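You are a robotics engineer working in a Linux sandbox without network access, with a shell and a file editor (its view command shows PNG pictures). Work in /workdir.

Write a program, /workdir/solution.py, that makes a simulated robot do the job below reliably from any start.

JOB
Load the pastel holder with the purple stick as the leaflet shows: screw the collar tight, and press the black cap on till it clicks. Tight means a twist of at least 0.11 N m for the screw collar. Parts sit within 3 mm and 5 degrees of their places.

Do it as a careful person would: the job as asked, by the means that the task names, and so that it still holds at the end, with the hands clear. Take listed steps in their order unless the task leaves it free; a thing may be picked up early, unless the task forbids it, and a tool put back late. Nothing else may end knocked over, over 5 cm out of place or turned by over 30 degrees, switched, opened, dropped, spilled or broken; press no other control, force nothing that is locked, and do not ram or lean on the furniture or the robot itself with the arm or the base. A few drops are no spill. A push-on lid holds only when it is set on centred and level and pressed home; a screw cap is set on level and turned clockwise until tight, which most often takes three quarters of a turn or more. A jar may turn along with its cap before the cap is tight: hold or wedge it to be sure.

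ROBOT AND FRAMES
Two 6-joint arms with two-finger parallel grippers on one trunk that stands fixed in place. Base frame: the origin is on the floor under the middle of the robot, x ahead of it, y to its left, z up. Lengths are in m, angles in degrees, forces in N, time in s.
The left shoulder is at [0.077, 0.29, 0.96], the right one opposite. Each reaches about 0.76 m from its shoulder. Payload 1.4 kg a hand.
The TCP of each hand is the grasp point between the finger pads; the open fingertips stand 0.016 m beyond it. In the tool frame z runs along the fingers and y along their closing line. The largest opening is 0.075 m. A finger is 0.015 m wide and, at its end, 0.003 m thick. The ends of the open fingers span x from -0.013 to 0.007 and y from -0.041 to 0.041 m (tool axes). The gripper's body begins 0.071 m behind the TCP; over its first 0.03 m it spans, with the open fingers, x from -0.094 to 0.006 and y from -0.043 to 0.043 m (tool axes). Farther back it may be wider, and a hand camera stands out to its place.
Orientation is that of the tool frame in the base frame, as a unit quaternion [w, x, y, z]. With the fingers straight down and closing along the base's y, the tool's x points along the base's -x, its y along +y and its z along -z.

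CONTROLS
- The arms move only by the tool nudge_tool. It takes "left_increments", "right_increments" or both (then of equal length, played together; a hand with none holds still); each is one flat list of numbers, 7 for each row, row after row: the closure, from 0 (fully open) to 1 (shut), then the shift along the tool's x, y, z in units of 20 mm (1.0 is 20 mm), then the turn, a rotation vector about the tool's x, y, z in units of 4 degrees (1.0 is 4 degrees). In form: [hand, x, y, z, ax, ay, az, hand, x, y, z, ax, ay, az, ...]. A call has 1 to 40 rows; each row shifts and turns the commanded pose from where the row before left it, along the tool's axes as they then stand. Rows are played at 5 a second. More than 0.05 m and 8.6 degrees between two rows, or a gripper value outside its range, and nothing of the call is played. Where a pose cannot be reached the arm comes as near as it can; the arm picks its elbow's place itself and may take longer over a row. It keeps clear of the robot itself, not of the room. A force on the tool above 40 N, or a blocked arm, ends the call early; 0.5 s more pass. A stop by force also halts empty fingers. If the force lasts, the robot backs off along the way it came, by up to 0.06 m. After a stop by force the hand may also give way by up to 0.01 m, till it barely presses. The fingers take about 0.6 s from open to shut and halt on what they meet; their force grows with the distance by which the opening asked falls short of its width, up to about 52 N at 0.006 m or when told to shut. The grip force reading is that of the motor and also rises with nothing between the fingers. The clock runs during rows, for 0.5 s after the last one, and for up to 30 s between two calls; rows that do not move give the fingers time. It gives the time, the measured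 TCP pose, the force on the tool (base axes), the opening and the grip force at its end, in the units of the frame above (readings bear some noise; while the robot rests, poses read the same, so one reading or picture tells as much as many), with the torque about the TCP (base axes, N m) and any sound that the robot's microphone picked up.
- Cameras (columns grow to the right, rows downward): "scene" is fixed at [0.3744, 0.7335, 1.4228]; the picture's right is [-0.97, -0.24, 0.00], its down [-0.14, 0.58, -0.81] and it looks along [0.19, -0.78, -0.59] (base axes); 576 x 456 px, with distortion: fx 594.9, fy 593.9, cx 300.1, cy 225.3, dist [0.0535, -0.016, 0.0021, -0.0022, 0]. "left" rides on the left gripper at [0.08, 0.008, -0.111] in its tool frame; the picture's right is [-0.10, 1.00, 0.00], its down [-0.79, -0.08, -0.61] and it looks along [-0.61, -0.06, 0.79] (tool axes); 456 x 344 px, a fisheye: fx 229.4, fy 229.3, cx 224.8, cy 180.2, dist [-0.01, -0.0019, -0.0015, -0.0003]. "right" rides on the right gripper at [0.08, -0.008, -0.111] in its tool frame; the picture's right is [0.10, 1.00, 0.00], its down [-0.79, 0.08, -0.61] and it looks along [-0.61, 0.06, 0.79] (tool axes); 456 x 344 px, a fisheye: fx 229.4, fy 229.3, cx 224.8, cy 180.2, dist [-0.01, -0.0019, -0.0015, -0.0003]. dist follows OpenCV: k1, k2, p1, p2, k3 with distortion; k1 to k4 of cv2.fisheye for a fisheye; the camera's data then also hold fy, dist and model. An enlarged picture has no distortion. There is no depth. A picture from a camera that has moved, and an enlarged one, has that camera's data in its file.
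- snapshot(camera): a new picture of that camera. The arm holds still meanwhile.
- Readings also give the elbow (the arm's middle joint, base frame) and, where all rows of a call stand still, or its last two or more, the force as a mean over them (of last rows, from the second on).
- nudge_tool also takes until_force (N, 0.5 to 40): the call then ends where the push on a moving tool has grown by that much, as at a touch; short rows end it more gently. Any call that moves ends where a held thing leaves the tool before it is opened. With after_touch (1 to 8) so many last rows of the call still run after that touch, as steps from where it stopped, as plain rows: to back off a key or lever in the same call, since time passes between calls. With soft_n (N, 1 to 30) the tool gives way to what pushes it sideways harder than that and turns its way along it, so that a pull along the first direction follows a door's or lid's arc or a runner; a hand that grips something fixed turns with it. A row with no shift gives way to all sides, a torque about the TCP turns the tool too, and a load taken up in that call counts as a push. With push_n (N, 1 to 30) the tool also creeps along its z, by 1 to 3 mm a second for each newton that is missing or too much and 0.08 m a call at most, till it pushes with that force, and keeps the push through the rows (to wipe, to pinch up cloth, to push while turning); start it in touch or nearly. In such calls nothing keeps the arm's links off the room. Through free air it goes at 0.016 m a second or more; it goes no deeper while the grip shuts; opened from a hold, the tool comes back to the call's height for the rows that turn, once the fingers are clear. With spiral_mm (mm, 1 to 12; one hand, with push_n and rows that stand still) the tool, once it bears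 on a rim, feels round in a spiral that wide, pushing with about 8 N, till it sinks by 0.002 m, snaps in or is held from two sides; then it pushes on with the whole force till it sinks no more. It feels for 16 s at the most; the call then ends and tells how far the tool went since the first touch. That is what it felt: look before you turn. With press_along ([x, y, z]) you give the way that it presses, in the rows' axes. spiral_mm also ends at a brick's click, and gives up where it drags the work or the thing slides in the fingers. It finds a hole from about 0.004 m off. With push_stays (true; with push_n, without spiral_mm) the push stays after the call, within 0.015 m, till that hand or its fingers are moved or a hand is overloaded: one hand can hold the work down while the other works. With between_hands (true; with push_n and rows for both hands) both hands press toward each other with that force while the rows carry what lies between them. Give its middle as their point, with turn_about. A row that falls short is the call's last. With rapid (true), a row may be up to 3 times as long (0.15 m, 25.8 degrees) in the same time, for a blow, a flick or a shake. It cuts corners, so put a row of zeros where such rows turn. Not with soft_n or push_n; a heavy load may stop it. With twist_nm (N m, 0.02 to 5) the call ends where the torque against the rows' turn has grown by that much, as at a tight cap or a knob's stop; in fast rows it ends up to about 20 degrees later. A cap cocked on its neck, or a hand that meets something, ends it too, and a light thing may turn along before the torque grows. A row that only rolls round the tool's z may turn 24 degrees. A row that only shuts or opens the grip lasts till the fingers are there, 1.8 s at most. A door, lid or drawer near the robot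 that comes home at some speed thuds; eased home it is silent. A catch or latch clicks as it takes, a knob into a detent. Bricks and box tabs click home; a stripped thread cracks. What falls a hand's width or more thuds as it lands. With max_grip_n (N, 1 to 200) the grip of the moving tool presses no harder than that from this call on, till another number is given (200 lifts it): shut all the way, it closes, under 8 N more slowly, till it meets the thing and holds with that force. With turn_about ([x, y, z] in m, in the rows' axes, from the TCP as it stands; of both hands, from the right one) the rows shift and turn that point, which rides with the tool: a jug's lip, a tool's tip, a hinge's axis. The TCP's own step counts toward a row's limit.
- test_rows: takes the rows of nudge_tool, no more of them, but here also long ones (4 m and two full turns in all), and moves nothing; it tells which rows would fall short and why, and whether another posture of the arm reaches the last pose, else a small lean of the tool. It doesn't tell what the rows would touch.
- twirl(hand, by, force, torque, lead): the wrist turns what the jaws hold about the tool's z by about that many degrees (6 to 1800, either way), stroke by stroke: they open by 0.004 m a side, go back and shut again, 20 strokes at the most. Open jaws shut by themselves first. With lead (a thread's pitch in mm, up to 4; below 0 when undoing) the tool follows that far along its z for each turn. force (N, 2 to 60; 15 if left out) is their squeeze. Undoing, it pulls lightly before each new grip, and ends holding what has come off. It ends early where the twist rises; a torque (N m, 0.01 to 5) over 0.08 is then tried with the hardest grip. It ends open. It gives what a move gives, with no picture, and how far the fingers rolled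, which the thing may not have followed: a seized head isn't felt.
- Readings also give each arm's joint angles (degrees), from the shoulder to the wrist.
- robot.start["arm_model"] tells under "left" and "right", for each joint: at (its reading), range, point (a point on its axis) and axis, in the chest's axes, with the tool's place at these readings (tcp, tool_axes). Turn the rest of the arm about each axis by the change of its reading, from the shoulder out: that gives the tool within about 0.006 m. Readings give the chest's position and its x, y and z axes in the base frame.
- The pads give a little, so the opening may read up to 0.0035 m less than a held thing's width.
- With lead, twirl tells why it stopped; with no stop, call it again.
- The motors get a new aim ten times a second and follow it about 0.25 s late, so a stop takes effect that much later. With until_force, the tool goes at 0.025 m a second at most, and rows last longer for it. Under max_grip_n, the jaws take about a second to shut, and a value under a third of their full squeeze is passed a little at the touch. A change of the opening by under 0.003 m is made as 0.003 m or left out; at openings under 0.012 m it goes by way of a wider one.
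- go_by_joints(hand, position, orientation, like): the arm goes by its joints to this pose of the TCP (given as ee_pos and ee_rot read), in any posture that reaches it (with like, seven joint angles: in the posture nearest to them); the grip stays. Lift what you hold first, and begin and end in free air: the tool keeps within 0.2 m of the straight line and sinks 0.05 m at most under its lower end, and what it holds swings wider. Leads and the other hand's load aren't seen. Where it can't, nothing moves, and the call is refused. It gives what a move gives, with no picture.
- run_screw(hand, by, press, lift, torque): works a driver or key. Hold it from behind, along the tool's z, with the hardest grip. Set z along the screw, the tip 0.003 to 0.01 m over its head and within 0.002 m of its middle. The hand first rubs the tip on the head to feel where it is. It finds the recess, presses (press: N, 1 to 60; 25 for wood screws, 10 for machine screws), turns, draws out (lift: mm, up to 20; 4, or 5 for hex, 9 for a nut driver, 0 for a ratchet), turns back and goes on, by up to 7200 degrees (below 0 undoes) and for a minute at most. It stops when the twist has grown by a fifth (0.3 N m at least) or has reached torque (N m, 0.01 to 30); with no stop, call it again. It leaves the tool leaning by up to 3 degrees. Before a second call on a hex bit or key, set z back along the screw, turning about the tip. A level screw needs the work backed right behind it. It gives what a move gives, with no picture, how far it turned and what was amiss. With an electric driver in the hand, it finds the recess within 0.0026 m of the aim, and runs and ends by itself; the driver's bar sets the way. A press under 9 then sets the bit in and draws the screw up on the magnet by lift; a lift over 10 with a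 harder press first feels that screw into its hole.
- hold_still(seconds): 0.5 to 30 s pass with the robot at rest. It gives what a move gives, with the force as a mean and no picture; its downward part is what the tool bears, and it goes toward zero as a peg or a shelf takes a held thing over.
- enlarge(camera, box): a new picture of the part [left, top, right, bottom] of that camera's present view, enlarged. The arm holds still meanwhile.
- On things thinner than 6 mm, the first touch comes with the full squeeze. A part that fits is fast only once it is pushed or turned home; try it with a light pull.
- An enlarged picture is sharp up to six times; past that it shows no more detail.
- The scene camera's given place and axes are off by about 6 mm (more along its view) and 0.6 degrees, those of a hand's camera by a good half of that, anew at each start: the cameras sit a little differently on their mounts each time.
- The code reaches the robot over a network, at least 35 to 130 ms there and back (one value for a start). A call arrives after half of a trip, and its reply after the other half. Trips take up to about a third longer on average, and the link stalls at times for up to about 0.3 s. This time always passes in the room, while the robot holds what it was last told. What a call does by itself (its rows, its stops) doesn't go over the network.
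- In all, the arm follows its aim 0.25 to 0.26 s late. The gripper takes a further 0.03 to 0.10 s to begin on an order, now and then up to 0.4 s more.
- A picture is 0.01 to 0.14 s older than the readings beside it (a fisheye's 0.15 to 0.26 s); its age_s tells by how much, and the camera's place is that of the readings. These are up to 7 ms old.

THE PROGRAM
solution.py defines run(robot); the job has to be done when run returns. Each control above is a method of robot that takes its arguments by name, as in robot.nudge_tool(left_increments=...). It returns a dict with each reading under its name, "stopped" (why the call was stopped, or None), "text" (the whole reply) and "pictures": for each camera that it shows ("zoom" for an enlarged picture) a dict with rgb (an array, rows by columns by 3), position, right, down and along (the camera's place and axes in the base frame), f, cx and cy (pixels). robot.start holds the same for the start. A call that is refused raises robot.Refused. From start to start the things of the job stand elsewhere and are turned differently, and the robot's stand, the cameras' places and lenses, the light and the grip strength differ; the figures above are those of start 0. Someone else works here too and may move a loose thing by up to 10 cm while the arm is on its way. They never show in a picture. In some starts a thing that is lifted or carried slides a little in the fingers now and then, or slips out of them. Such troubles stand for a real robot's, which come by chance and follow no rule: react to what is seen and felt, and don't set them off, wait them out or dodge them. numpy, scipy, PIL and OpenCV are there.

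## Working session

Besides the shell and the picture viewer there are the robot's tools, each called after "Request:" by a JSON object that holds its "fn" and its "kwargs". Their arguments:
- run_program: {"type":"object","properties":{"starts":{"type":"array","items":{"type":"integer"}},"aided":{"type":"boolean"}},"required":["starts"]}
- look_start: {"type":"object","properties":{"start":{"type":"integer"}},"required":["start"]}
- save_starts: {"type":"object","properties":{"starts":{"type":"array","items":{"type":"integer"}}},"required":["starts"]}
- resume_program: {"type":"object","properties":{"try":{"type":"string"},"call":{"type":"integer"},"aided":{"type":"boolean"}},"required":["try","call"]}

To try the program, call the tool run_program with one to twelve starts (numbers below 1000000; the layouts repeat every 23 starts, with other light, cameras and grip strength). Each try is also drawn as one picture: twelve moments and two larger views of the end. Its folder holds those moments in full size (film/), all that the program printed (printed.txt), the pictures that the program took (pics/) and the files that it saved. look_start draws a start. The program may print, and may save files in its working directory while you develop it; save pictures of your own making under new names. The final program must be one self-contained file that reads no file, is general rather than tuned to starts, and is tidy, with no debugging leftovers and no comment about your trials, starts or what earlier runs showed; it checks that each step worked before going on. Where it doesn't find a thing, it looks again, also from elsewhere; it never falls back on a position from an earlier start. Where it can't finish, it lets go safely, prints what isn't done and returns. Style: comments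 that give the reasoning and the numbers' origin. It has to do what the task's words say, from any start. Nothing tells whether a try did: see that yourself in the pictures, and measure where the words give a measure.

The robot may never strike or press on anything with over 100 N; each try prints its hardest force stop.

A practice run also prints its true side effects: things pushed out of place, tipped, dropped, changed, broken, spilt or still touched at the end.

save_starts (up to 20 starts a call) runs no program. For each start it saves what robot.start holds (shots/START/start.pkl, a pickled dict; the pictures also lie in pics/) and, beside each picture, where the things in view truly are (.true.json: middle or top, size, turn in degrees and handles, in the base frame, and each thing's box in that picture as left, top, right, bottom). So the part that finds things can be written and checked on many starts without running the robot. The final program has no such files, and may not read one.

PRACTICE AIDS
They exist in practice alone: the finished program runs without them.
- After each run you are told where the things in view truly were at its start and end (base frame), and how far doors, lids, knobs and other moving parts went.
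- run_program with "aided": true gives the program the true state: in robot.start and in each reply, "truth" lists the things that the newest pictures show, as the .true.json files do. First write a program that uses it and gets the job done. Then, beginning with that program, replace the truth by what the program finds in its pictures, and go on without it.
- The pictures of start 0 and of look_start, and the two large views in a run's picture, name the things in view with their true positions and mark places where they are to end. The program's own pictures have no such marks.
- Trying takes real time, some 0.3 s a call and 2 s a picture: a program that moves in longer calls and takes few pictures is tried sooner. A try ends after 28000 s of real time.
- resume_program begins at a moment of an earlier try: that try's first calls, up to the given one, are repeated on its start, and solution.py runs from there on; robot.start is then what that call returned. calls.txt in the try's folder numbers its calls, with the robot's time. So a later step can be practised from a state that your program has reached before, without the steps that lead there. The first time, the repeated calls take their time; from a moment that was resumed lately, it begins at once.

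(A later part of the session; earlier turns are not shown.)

View /workdir/dev/out/m.png

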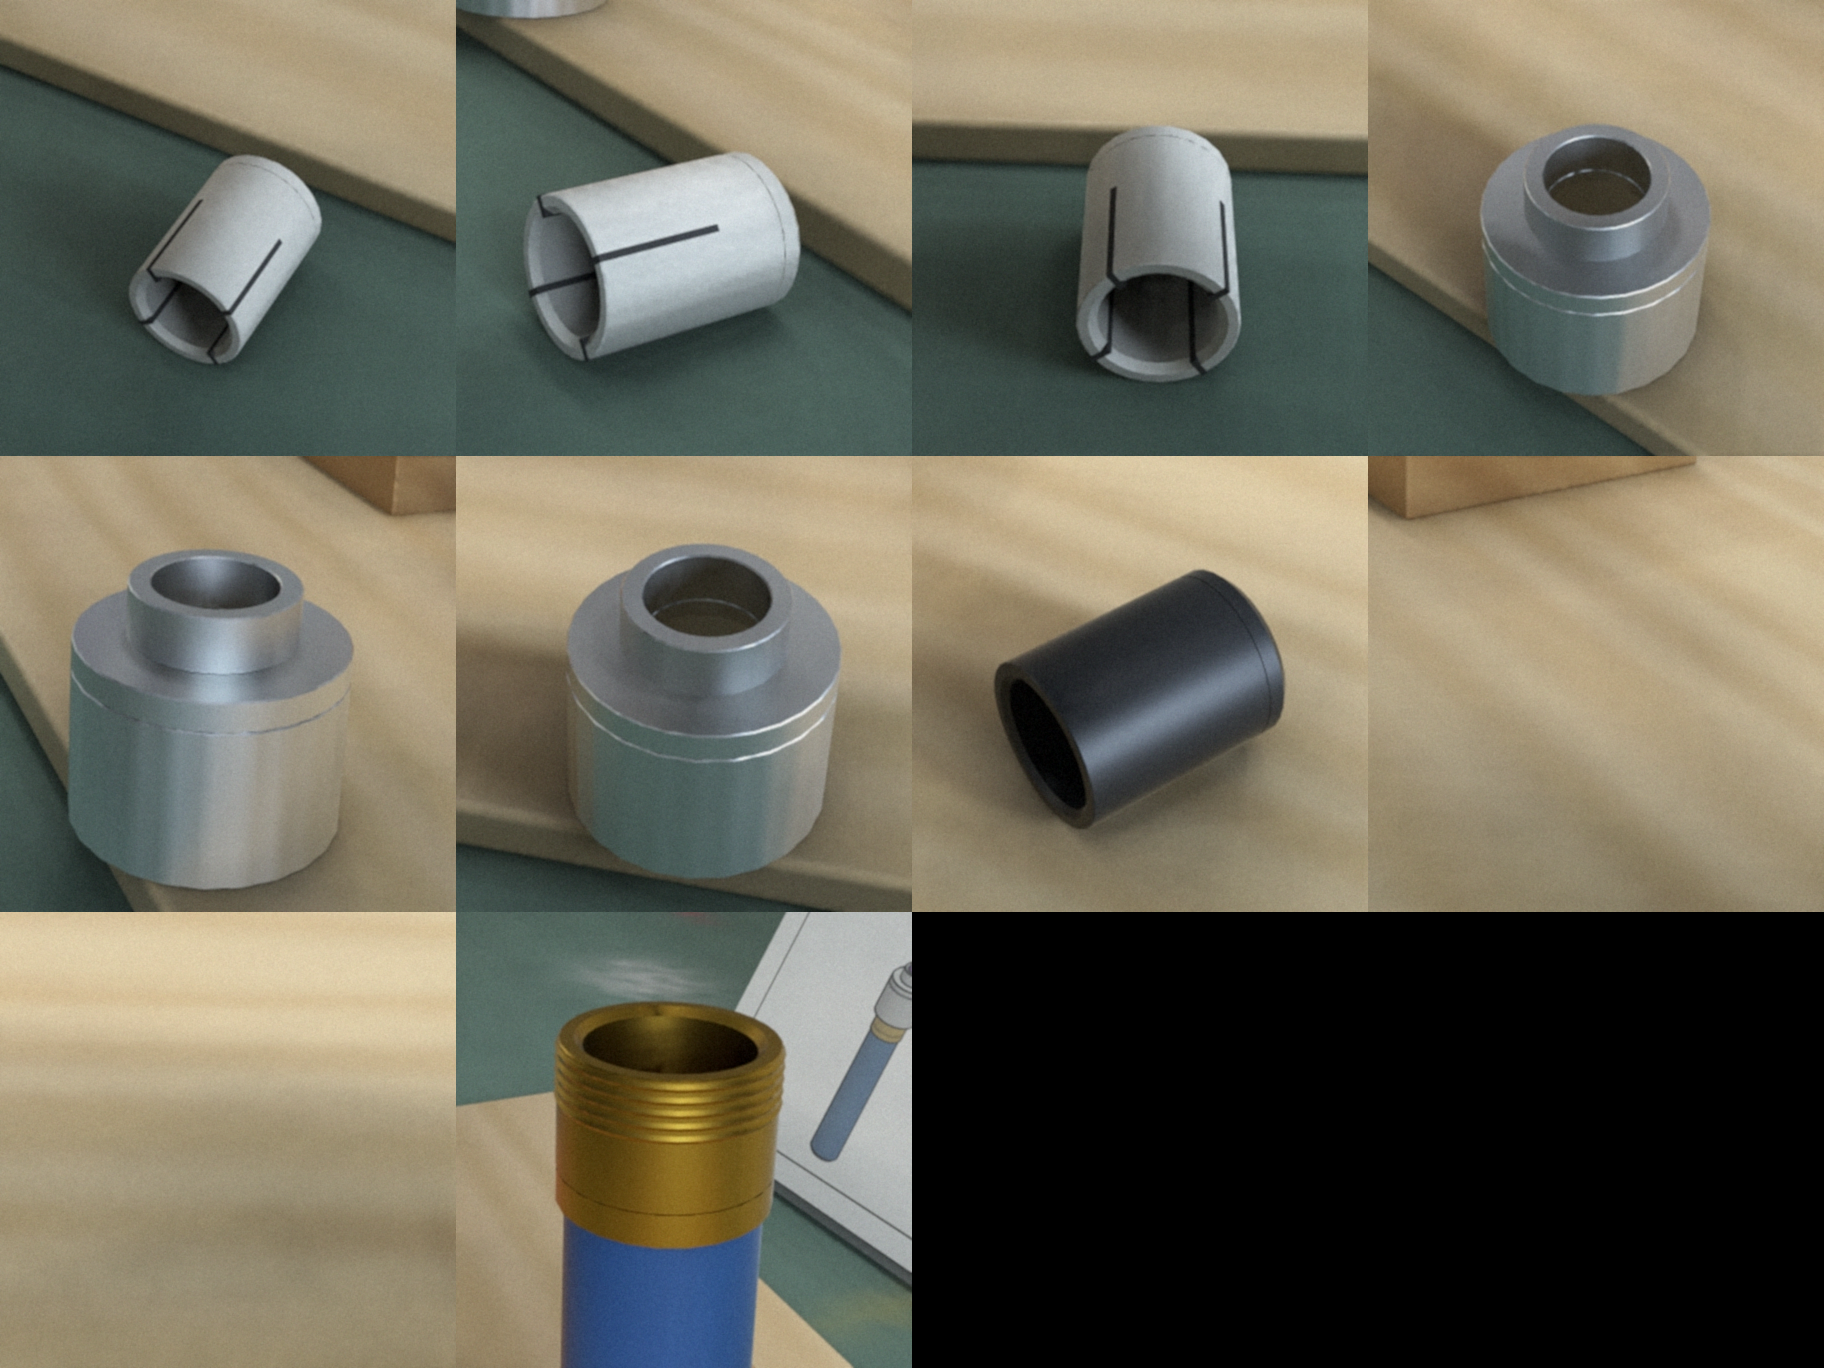

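```bash
cd /workdir && ls -la . src dev runs && cat src/a_geom.py src/b_shapes.py
```

```text
.:
total 40
drwxr-xr-x  8 agent agent 4096 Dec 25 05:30 .
drwxr-xr-x 22 root  root  4096 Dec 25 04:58 ..
drwxr-xr-x  4 agent agent 4096 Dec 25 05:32 dev
drwxr-xr-x  2 agent agent 4096 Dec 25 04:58 pics
drwxr-xr-x 10 agent agent 4096 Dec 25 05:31 runs
drwxr-xr-x 25 agent agent 4096 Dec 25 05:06 shots
-rw-r--r--  1 agent agent 1637 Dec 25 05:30 solution.py
drwxr-xr-x  2 agent agent 4096 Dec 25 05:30 src
drwxr-xr-x  3 agent agent 4096 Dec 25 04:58 start0

dev:
total 72
drwxr-xr-x 4 agent agent 4096 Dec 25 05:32 .
drwxr-xr-x 8 agent agent 4096 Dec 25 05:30 ..
drwxr-xr-x 2 agent agent 4096 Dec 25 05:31 __pycache__
-rw-r--r-- 1 agent agent 2354 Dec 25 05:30 dbg.py
-rw-r--r-- 1 agent agent 2042 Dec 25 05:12 kin.py
-rw-r--r-- 1 agent agent  697 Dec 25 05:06 list.py
-rw-r--r-- 1 agent agent  779 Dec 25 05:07 mont.py
drwxr-xr-x 2 agent agent 4096 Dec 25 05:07 out
-rw-r--r-- 1 agent agent 2599 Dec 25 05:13 rig.py
-rw-r--r-- 1 agent agent  685 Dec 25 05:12 t1.py
-rw-r--r-- 1 agent agent  743 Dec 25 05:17 t2.py
-rw-r--r-- 1 agent agent 1254 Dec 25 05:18 t3.py
-rw-r--r-- 1 agent agent 2698 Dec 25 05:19 t4.py
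-rw-r--r-- 1 agent agent  541 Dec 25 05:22 t5.py
-rw-r--r-- 1 agent agent 1181 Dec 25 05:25 t6.py
-rw-r--r-- 1 agent agent 2989 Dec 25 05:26 t7.py
-rw-r--r-- 1 agent agent  273 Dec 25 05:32 t8.py
-rw-r--r-- 1 agent agent 3384 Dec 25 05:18 vis.py

runs:
total 40
drwxr-xr-x 10 agent agent 4096 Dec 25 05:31 .
drwxr-xr-x  8 agent agent 4096 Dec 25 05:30 ..
drwxr-xr-x  3 agent agent 4096 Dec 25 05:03 002_start1
drwxr-xr-x  4 agent agent 4096 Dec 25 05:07 004_start1
drwxr-xr-x  4 agent agent 4096 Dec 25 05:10 005_start1
drwxr-xr-x  4 agent agent 4096 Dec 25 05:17 006_start21
drwxr-xr-x  4 agent agent 4096 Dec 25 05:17 006_start3
drwxr-xr-x  4 agent agent 4096 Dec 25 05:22 007_start22
drwxr-xr-x  4 agent agent 4096 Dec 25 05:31 008_start22
drwxr-xr-x  4 agent agent 4096 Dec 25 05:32 008_start8

src:
total 48
drwxr-xr-x 2 agent agent  4096 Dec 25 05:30 .
drwxr-xr-x 8 agent agent  4096 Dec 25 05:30 ..
-rw-r--r-- 1 agent agent  2508 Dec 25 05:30 a_geom.py
-rw-r--r-- 1 agent agent  6357 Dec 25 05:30 b_shapes.py
-rw-r--r-- 1 agent agent 10887 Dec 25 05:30 c_vision.py
-rw-r--r-- 1 agent agent 12608 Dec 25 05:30 d_arm.py
import cv2
import numpy as np
from scipy.linalg import block_diag
from scipy.spatial import ConvexHull
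from scipy.spatial.transform import Rotation

MM = 1e-3
DEG = np.pi / 180
UP = np.array([0.0, 0.0, 1.0])


class Trouble(Exception):
    """A step cannot be finished."""


# ---------------------------------------------------------------- geometry

def norm(v):
    return float(np.linalg.norm(v))


def unit(v):
    v = np.asarray(v, float)
    return v / (np.linalg.norm(v, axis=-1, keepdims=True) + 1e-12)


def flat(v):
    """The horizontal part of a vector."""
    return np.array([v[0], v[1], 0.0])


def angle(a, b):
    return float(np.arccos(np.clip(unit(a) @ unit(b), -1, 1)))


def rot(vector):
    return cv2.Rodrigues(np.array(vector, float))[0]


def rotvec(R):
    v = np.array([R[2, 1] - R[1, 2], R[0, 2] - R[2, 0], R[1, 0] - R[0, 1]]) / 2
    sine, cosine = norm(v), (np.trace(R) - 1) / 2
    if cosine < -0.9:
        return Rotation.from_matrix(R).as_rotvec()
    return v * (np.arctan2(sine, cosine) / sine if sine > 1e-9 else 1.0)


def swing(a, b):
    """The shortest rotation from direction a to direction b."""
    axis = np.cross(a, b)
    if norm(axis) < 1e-9:
        axis = np.cross(a, [0.6, 0.8, 0.1])
    return rot(unit(axis) * angle(a, b))


def pose(R, p):
    T = np.eye(4)
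    T[:3, :3], T[:3, 3] = R, p
    return T


def inverse(T):
    return pose(T[:3, :3].T, -T[:3, :3].T @ T[:3, 3])


def apply(T, points):
    return np.asarray(points, float) @ T[:3, :3].T + T[:3, 3]


def shifted(T, shift):
    return pose(T[:3, :3], T[:3, 3] + shift)


def turned(T, R, about):
    return pose(R, about - R @ about) @ T


def twisted(T, twist):
    """T shifted by twist[:3] and turned about its own origin by twist[3:] (base axes)."""
    return pose(rot(twist[3:]) @ T[:3, :3], T[:3, 3] + twist[:3])


def twist_between(A, B):
    return np.r_[B[:3, 3] - A[:3, 3], rotvec(B[:3, :3] @ A[:3, :3].T)]


def spread(shift, turn):
    """Covariance of a twist from the standard deviations of its shift and its turn."""
    return np.diag(np.r_[np.ones(3) * shift, np.ones(3) * turn] ** 2)


def tool_axes(heading, lean, roll=0.0):
    """Fingers down, then leaned toward the heading; the camera is on the low side."""
    return (rot([0, 0, heading]) @ rot([0, -lean, 0]) @ np.diag([-1.0, 1.0, -1.0])
            @ rot([0, 0, roll]))


def azimuth(v):
    return float(np.arctan2(v[1], v[0]))


def level(heading):
    return np.array([np.cos(heading), np.sin(heading), 0.0])


# ---------------------------------------------------------------- shapes

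class Convex:
    """A convex solid, for what it hides and what it touches."""

    def __init__(self, corners):
        self.corners = np.array(corners, float)
        self.planes = np.unique(ConvexHull(self.corners).equations.round(6), axis=0)

    def hides(self, points, eye):
        """Which of the sight lines from the points to the eye pass through it."""
        out = points @ self.planes[:, :3].T + self.planes[:, 3]
        rate = unit(eye - points) @ self.planes[:, :3].T
        at = -out / np.where(np.abs(rate) < 1e-9, 1e-9, rate)
        enter = np.where(rate < 0, at, 0.0).max(1)
        leave = np.where(rate >= 0, at, np.inf).min(1)
        return np.minimum(leave, np.linalg.norm(eye - points, axis=1)) - np.maximum(enter, 0) > 0.3 * MM

    def gap(self, points):
        """A lower bound of each point's distance from it."""
        return (points @ self.planes[:, :3].T + self.planes[:, 3]).max(1)


def box(x, y, z):
    """A box from its limits in mm."""
    return Convex([(a * MM, b * MM, c * MM) for a in x for b in y for c in z])


class Turned:
    """A solid of revolution about z; in mm, with its origin in the middle.

    tubes: (inner radius, outer radius, from, to); rings: (radius, height) of the edges that show.
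    """

    def __init__(self, name, tubes, rings):
        self.name = name
        self.tubes = np.array(tubes, float) * MM
        self.rings = np.array(rings, float) * MM
        self.radius = self.tubes[:, 1].max()
        self.half = self.tubes[:, 3].max()

    def hides(self, points, eye):
        d = unit(eye - points)
        a = d[:, 0] ** 2 + d[:, 1] ** 2 + 1e-12
        middle = -(points[:, 0] * d[:, 0] + points[:, 1] * d[:, 1]) / a
        nearest = ((points[:, :2] + middle[:, None] * d[:, :2]) ** 2).sum(1)
        dz = np.where(np.abs(d[:, 2]) < 1e-9, 1e-9, d[:, 2])
        hidden = np.zeros(len(points), bool)
        skin = 0.1 * MM  # so that the solid's own edges are not hidden by it
        for inner, outer, low, high in self.tubes:
            ends = np.stack([(low + skin - points[:, 2]) / dz, (high - skin - points[:, 2]) / dz])
            first, last = np.maximum(ends.min(0), 0), ends.max(0)
            through = []
            for r in (outer - skin, inner + skin if inner else 0.0):
                chord = np.sqrt(np.maximum(r * r - nearest, 0) / a)
                through.append(np.maximum(np.minimum(last, middle + chord) - np.maximum(first, middle - chord), 0))
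            hidden |= through[0] - through[1] > 0.05 * MM
        return hidden

    def gap(self, points):
        r, z = np.hypot(points[:, :1], points[:, 1:2]), points[:, 2:]
        out = np.maximum(r - self.tubes[:, 1], 0)
        beyond = np.maximum(np.maximum(self.tubes[:, 2] - z, z - self.tubes[:, 3]), 0)
        return np.hypot(out, beyond).min(1)

    def edges(self, eye):
        """Points on the rings and on the walls' outlines, with their tangents."""
        points, tangents = [], []
        for r, h in self.rings:
            a = np.linspace(0, 2 * np.pi, int(2 * np.pi * r / (1.5 * MM)), endpoint=False)
            points.append(np.stack([r * np.cos(a), r * np.sin(a), h + 0 * a], 1))
            tangents.append(np.stack([-np.sin(a), np.cos(a), 0 * a], 1))
        for _, r, low, high in self.tubes:
            if r < np.hypot(eye[0], eye[1]) and high - low > 3 * MM:
                h = np.arange(low + 1.2 * MM, high - 1.0 * MM, 1.0 * MM)
                for side in (-1, 1):
                    rim = r * level(azimuth(eye) + side * np.arccos(r / np.hypot(eye[0], eye[1])))
                    points.append(rim + h[:, None] * UP)
                    tangents.append(np.tile(UP, (len(h), 1)))
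        return np.vstack(points), np.vstack(tangents)

    def skin(self):
        """Points all over the outside."""
        a = np.linspace(0, 2 * np.pi, 16, endpoint=False)
        return np.vstack([np.stack([r * np.cos(a), r * np.sin(a), h + 0 * a], 1)
                          for _, r, low, high in self.tubes for h in np.linspace(low, high, 3)])


BARREL = Turned('barrel', [(0, 12, -52.5, 32), (0, 13, 32, 38.5), (10.5, 13, 38.5, 52.5)],
                [(13, 52.5), (10.5, 52.5), (13, 32)])
COLLET = Turned('collet', [(7.5, 10, -14, 14)], [(10, 14), (7.5, 14), (10, -14), (7.5, -14)])
STICK = Turned('purple stick', [(0, 7, -27.5, 27.5)], [(7, 27.5), (7, -27.5)])
COLLAR = Turned('collar', [(13.5, 17, -15.5, 4), (8, 17, 4, 7.5), (8, 10.5, 7.5, 15.5)],
                [(17, -15.5), (13.5, -15.5), (17, 7.5), (10.5, 15.5), (8, 15.5)])
CAP = Turned('cap', [(11, 14, -18, 15), (0, 14, 15, 18)], [(14, 18), (14, -18), (11, -18)])

TABLE_Z = 0.740
BOARD_Z = 0.748
BOARD_HALF = np.array([0.11, 0.22])
BOARD = box((-110, 110), (-220, 220), (-8, 0))
BLOCK = box((-5, 65), (-35, 35), (0, 32))
RACK = box((-18, 18), (50, 200), (0, 18))
SOCKET = np.array([0.030, 0.0, 0.0])

FINGER_TIP = Convex(np.array([(7, 0, 16), (-5, 0, 16), (7, 2.5, 16), (-5, 2.5, 16),
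                              (7, 0, -12), (-36, 0, -12), (7, 7, -12), (-36, 7, -12)]) * MM)
FINGER_ROOT = Convex(np.array([(7, 0, -12), (-36, 0, -12), (7, 7, -12), (-36, 7, -12),
                               (7, 0, -62), (-94, 0, -62), (7, 28, -62), (-94, 12, -62)]) * MM)
PALM = box((-94, 7), (-45, 45), (-101, -60))
WRIST = box((-40, 40), (-40, 40), (-260, -101))


class Thing:
    """A shape at a pose."""

    def __init__(self, shape, T):
        self.shape, self.T = shape, T

    @property
    def at(self):
        return self.T[:3, 3]

    @property
    def axis(self):
        return self.T[:3, 2]

    def end(self, side):
        """The middle of a turned thing's upper (+1) or lower (-1) end."""
        return self.at + side * self.shape.half * self.axis

    def hides(self, points, eye):
        back = inverse(self.T)
        return self.shape.hides(apply(back, points), apply(back, eye))

    def gap(self, points):
        return self.shape.gap(apply(inverse(self.T), points))


def standing(shape, at, axis=UP):
    return Thing(shape, pose(swing(UP, axis), at))


def gripper_solids(T, opening):
    sides = [T @ pose(np.diag([1.0, s, 1.0]), [0, s * opening / 2, 0]) for s in (1, -1)]
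    return ([Thing(shape, S) for S in sides for shape in (FINGER_TIP, FINGER_ROOT)]
            + [Thing(PALM, T), Thing(WRIST, T)])
```

```bash
cd /workdir && cat src/c_vision.py
```

```text
# ---------------------------------------------------------------- pictures

class View:
    """One picture, with the best knowledge of where its camera was."""

    def __init__(self, picture):
        self.rgb = np.asarray(picture['rgb'], np.float32)
        u, _, v = np.linalg.svd(np.array([picture['right'], picture['down'], picture['along']], float).T)
        self.given = pose(u @ v, picture['position'])
        self.T = self.given.copy()
        self.cov = spread(1 * MM, 0.2 * DEG)
        self.focal = np.array([picture['f'], picture.get('fy', picture['f'])], float)
        self.centre = np.array([picture['cx'], picture['cy']], float)
        self.model, self.dist = picture.get('model'), picture.get('dist')
        self.size = np.array(self.rgb.shape[1::-1])
        self.smooth = cv2.GaussianBlur(self.rgb, (0, 0), 0.7 if self.model else 1.0)
        self.screens = []

    @property
    def eye(self):
        return self.T[:3, 3]

    def project(self, points):
        X = (np.asarray(points, float) - self.eye) @ self.T[:3, :3]
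        k = self.dist
        if self.model == 'fisheye':
            r = np.hypot(X[..., 0], X[..., 1]) + 1e-12
            t = np.arctan2(r, X[..., 2])
            n = X[..., :2] * (t * np.polyval([k[3], k[2], k[1], k[0], 1], t * t) / r)[..., None]
        else:
            n = X[..., :2] / np.maximum(X[..., 2:], 1e-3)
            if self.model:
                x, y = n[..., 0], n[..., 1]
                r2 = np.minimum(x * x + y * y, 1.0)
                gain = np.polyval([k[4], k[1], k[0], 1], r2)
                n = np.stack([x * gain + 2 * k[2] * x * y + k[3] * (r2 + 2 * x * x),
                              y * gain + k[2] * (r2 + 2 * y * y) + 2 * k[3] * x * y], -1)
        return n * self.focal + self.centre

    def slopes(self, points):
        """Pixels per metre along each base axis, for each point."""
        uv = self.project(points)
        return uv, np.stack([(self.project(points + 1e-5 * e) - uv) / 1e-5 for e in np.eye(3)], -1)

    def inside(self, uv, margin=2):
        return ((uv > margin) & (uv < self.size - 1 - margin)).all(-1)

    def sees(self, points, others=()):
        seen = self.inside(self.project(points))
        for thing in (*self.screens, *others):
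            seen &= ~thing.hides(points, self.eye)
        return seen

    def sample(self, uv, image=None):
        uv = np.asarray(uv, np.float32)
        return cv2.remap(self.smooth if image is None else image, uv[..., 0], uv[..., 1],
                         cv2.INTER_LINEAR, borderMode=cv2.BORDER_REPLICATE)


def any_step(inner, outer):
    """Strength of any change of colour, as a share of the brightness there."""
    return np.linalg.norm(inner - outer, axis=-1) / (np.linalg.norm(inner + outer, axis=-1) / 2 + 60)


def wood_step(inner, outer):
    """Strength of a change from the board (more red than green) to the mat (more green than red)."""
    return ((inner[..., 0] - inner[..., 1]) - (outer[..., 0] - outer[..., 1])) / 60


def dark_step(inner, outer):
    """Strength of a change from a black finger to anything brighter."""
    return (outer - inner).sum(-1) / 400 * (inner.sum(-1) < 330)


class Outline:
    """Model edges in one view, each with the picture's edge strength across it."""

    def __init__(self, view, points, tangents, reach, step=any_step, outward=None):
        self.view, self.points = view, points
        uv, slopes = view.slopes(points)
        along = unit(np.einsum('nij,nj->ni', slopes, tangents))
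        across = along[:, ::-1] * [1, -1]
        if outward is not None:
            across *= np.sign(np.einsum('ni,nij,nj->n', across, slopes, outward))[:, None]
        self.uv, self.across = uv, across
        self.pull = np.einsum('ni,nij->nj', across, slopes)
        self.offsets = np.arange(-np.ceil(reach), np.ceil(reach) + 0.1, 0.5)
        wide = np.arange(self.offsets[0] - 3, self.offsets[-1] + 3.1, 0.5)
        line = uv[:, None] + wide[:, None] * across[:, None]
        colour = sum(view.sample(line + s * along[:, None]) for s in (-1.5, 0, 1.5)) / 3
        self.strength = np.maximum(step(colour[:, 4:-8], colour[:, 8:-4]), 0) * view.inside(line[:, 6:-6])
        if step is wood_step:
            inner, outer = colour[:, :-12], colour[:, 12:]
            self.strength *= ((inner[..., 0] > 1.06 * inner[..., 1]) & (outer[..., 1] > 1.02 * outer[..., 0])
                              & (outer.sum(-1) > 90))
        g = self.strength
        self.peaks = np.zeros(g.shape, bool)
        self.peaks[:, 1:-1] = (g[:, 1:-1] > g[:, :-2]) & (g[:, 1:-1] >= g[:, 2:]) & (g[:, 1:-1] > 0.025)

    def match(self, expected, sigma):
        """For each point the likeliest edge near its expected offset: (offset, weight)."""
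        merit = self.peaks * np.minimum(self.strength / 0.12, 1) ** 0.7 * (1 + np.minimum(self.strength, 1))
        merit = merit / (1 + ((self.offsets - expected[:, None]) / sigma) ** 2) ** 2
        rows, best = np.arange(len(merit)), np.clip(merit.argmax(1), 1, merit.shape[1] - 2)
        a, b, c = (self.strength[rows, best + k] for k in (-1, 0, 1))
        fine = np.clip(0.5 * (a - c) / np.minimum(a - 2 * b + c, -1e-9), -0.5, 0.5)
        return self.offsets[best] + 0.5 * fine, np.minimum(merit[rows, best], 1)

    def rates(self, about):
        """Pixels across each edge per unit of a twist about that point."""
        return np.hstack([self.pull, np.cross(self.points - about, self.pull)])


def solve_edges(outlines, rates, residual0, prior_info, sigmas, noise=0.7):
    """The step x that lays the outlines on the pictures' edges; rates give pixels per unit of x.

    Returns the step, the information that the edges gave and each outline's share of matches.
    """
    x = np.zeros(len(residual0))
    for sigma in sigmas:
        info, pull, shares = np.zeros_like(prior_info), np.zeros(len(x)), []
        for outline, J in zip(outlines, rates):
            offset, weight = outline.match(J @ x, sigma)
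            scale = weight / max(noise, sigma / 2) ** 2
            info += J.T @ (J * scale[:, None])
            pull += J.T @ (scale * offset)
            shares.append(weight)
        x = np.linalg.solve(info + prior_info, pull - prior_info @ residual0)
    return x, info, shares


def board_edges(board, eye):
    """The board's outline against the mat: the foot of the sides that face the eye, else the top."""
    points, outward = [], []
    local_eye = apply(inverse(board), eye)
    for out in ([1, 0, 0], [-1, 0, 0], [0, 1, 0], [0, -1, 0]):
        out = np.array(out, float)
        middle, run = out * np.r_[BOARD_HALF, 0], np.abs(np.cross(out, UP)) * np.r_[BOARD_HALF, 0]
        if (local_eye - middle) @ out > 0:
            middle[2] = TABLE_Z - BOARD_Z
        count = int(norm(run) / (4 * MM))
        points.append(middle + np.linspace(-0.97, 0.97, count)[:, None] * run)
        outward.append(np.tile(out, (count, 1)))
    outward = np.vstack(outward) @ board[:3, :3].T
    return apply(board, np.vstack(points)), np.cross(outward, UP), outward


def finger_edges(T, opening):
    """The fingers' outlines as their own camera sees them (mm, measured from its pictures)."""
    lines = [((7, 1.9, 12), (7, 5.4, -8), (0, 1, 0), 14), ((7, 6.7, -14), (7, 17.7, -40), (0, 1, 0), 14),
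             ((7, 0.3, 13.2), (7, 1.3, 13.2), (0, 0, 1), 4), ((-11.5, 0, 11), (-33.2, 0, -20), (0, -1, 0), 14)]
    points, tangents, outward = [], [], []
    for side in (1, -1):
        for a, b, out, count in lines:
            a, b = (np.array([p[0] * MM, side * (p[1] * MM + opening / 2), p[2] * MM]) for p in (a, b))
            points.append(np.linspace(a, b, count))
            tangents.append(np.tile(unit(b - a), (count, 1)))
            outward.append(np.tile(np.multiply(out, [1, side, 1]), (count, 1)))
    return apply(T, np.vstack(points)), np.vstack(tangents) @ T[:3, :3].T, np.vstack(outward) @ T[:3, :3].T


def locate_camera(view, edges, step, reaches, things=(), screened=True):
    """Corrects view.T so that the known edges fit. Returns (information, number of matches)."""
    prior, prior_info = view.T.copy(), np.linalg.inv(view.cov)
    for reach in reaches:
        points, tangents, outward = edges(view.eye)
        seen = view.sees(points, things) if screened else view.inside(view.project(points))
        if seen.sum() < 10:
            return np.zeros((6, 6)), 0
        outline = Outline(view, points[seen], tangents[seen], reach, step, outward[seen])
        x, info, weights = solve_edges([outline], [-outline.rates(view.eye)], twist_between(prior, view.T),
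                                       prior_info, np.geomspace(reach, max(reach / 4, 1), 5))
        view.T = twisted(view.T, x)
    return info, int((weights[0] > 0.3).sum())


def fit_things(views, things, covs, reaches, others=()):
    """Moves the things (and, within their covariance, the cameras) till their edges fit in all views.

    reaches are in m at the things. Returns for each thing its share of matched edge points and
    the covariance of all the things' twists.
    """
    movers = [*things, *views]
    priors = [m.T.copy() for m in movers]
    prior_info = np.linalg.inv(block_diag(*covs, *[v.cov for v in views]))
    for reach in reaches:
        outlines, rates, owners, pixels = [], [], [], []
        for j, view in enumerate(views):
            for i, thing in enumerate(things):
                points, tangents = thing.shape.edges(apply(inverse(thing.T), view.eye))
                points, tangents = apply(thing.T, points), tangents @ thing.T[:3, :3].T
                seen = view.sees(points, (*things, *others))
                if seen.sum() < 5:
                    continue
                pixels.append(max(reach * view.focal[0] / norm(thing.at - view.eye), 2.0))
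                outline = Outline(view, points[seen], tangents[seen], pixels[-1])
                J = np.zeros((seen.sum(), 6 * len(movers)))
                J[:, 6 * i:6 * i + 6] = outline.rates(thing.at)
                k = 6 * (len(things) + j)
                J[:, k:k + 6] = -outline.rates(view.eye)
                outlines.append(outline)
                rates.append(J)
                owners.append(i)
        if not outlines:
            return np.zeros(len(things)), block_diag(*covs)
        residual0 = np.concatenate([twist_between(p, m.T) for p, m in zip(priors, movers)])
        wide = max(pixels)
        x, info, weights = solve_edges(outlines, rates, residual0, prior_info,
                                       np.geomspace(wide / 1.5, max(wide / 4, 1.2), 5), noise=1.5)
        for m, twist in zip(movers, x.reshape(-1, 6)):
            m.T = twisted(m.T, twist)
    shares = [np.concatenate([[0.0]] + [w for w, i in zip(weights, owners) if i == k]).mean()
              for k in range(len(things))]
    return np.array(shares), np.linalg.inv(info + prior_info)[:6 * len(things), :6 * len(things)]
```

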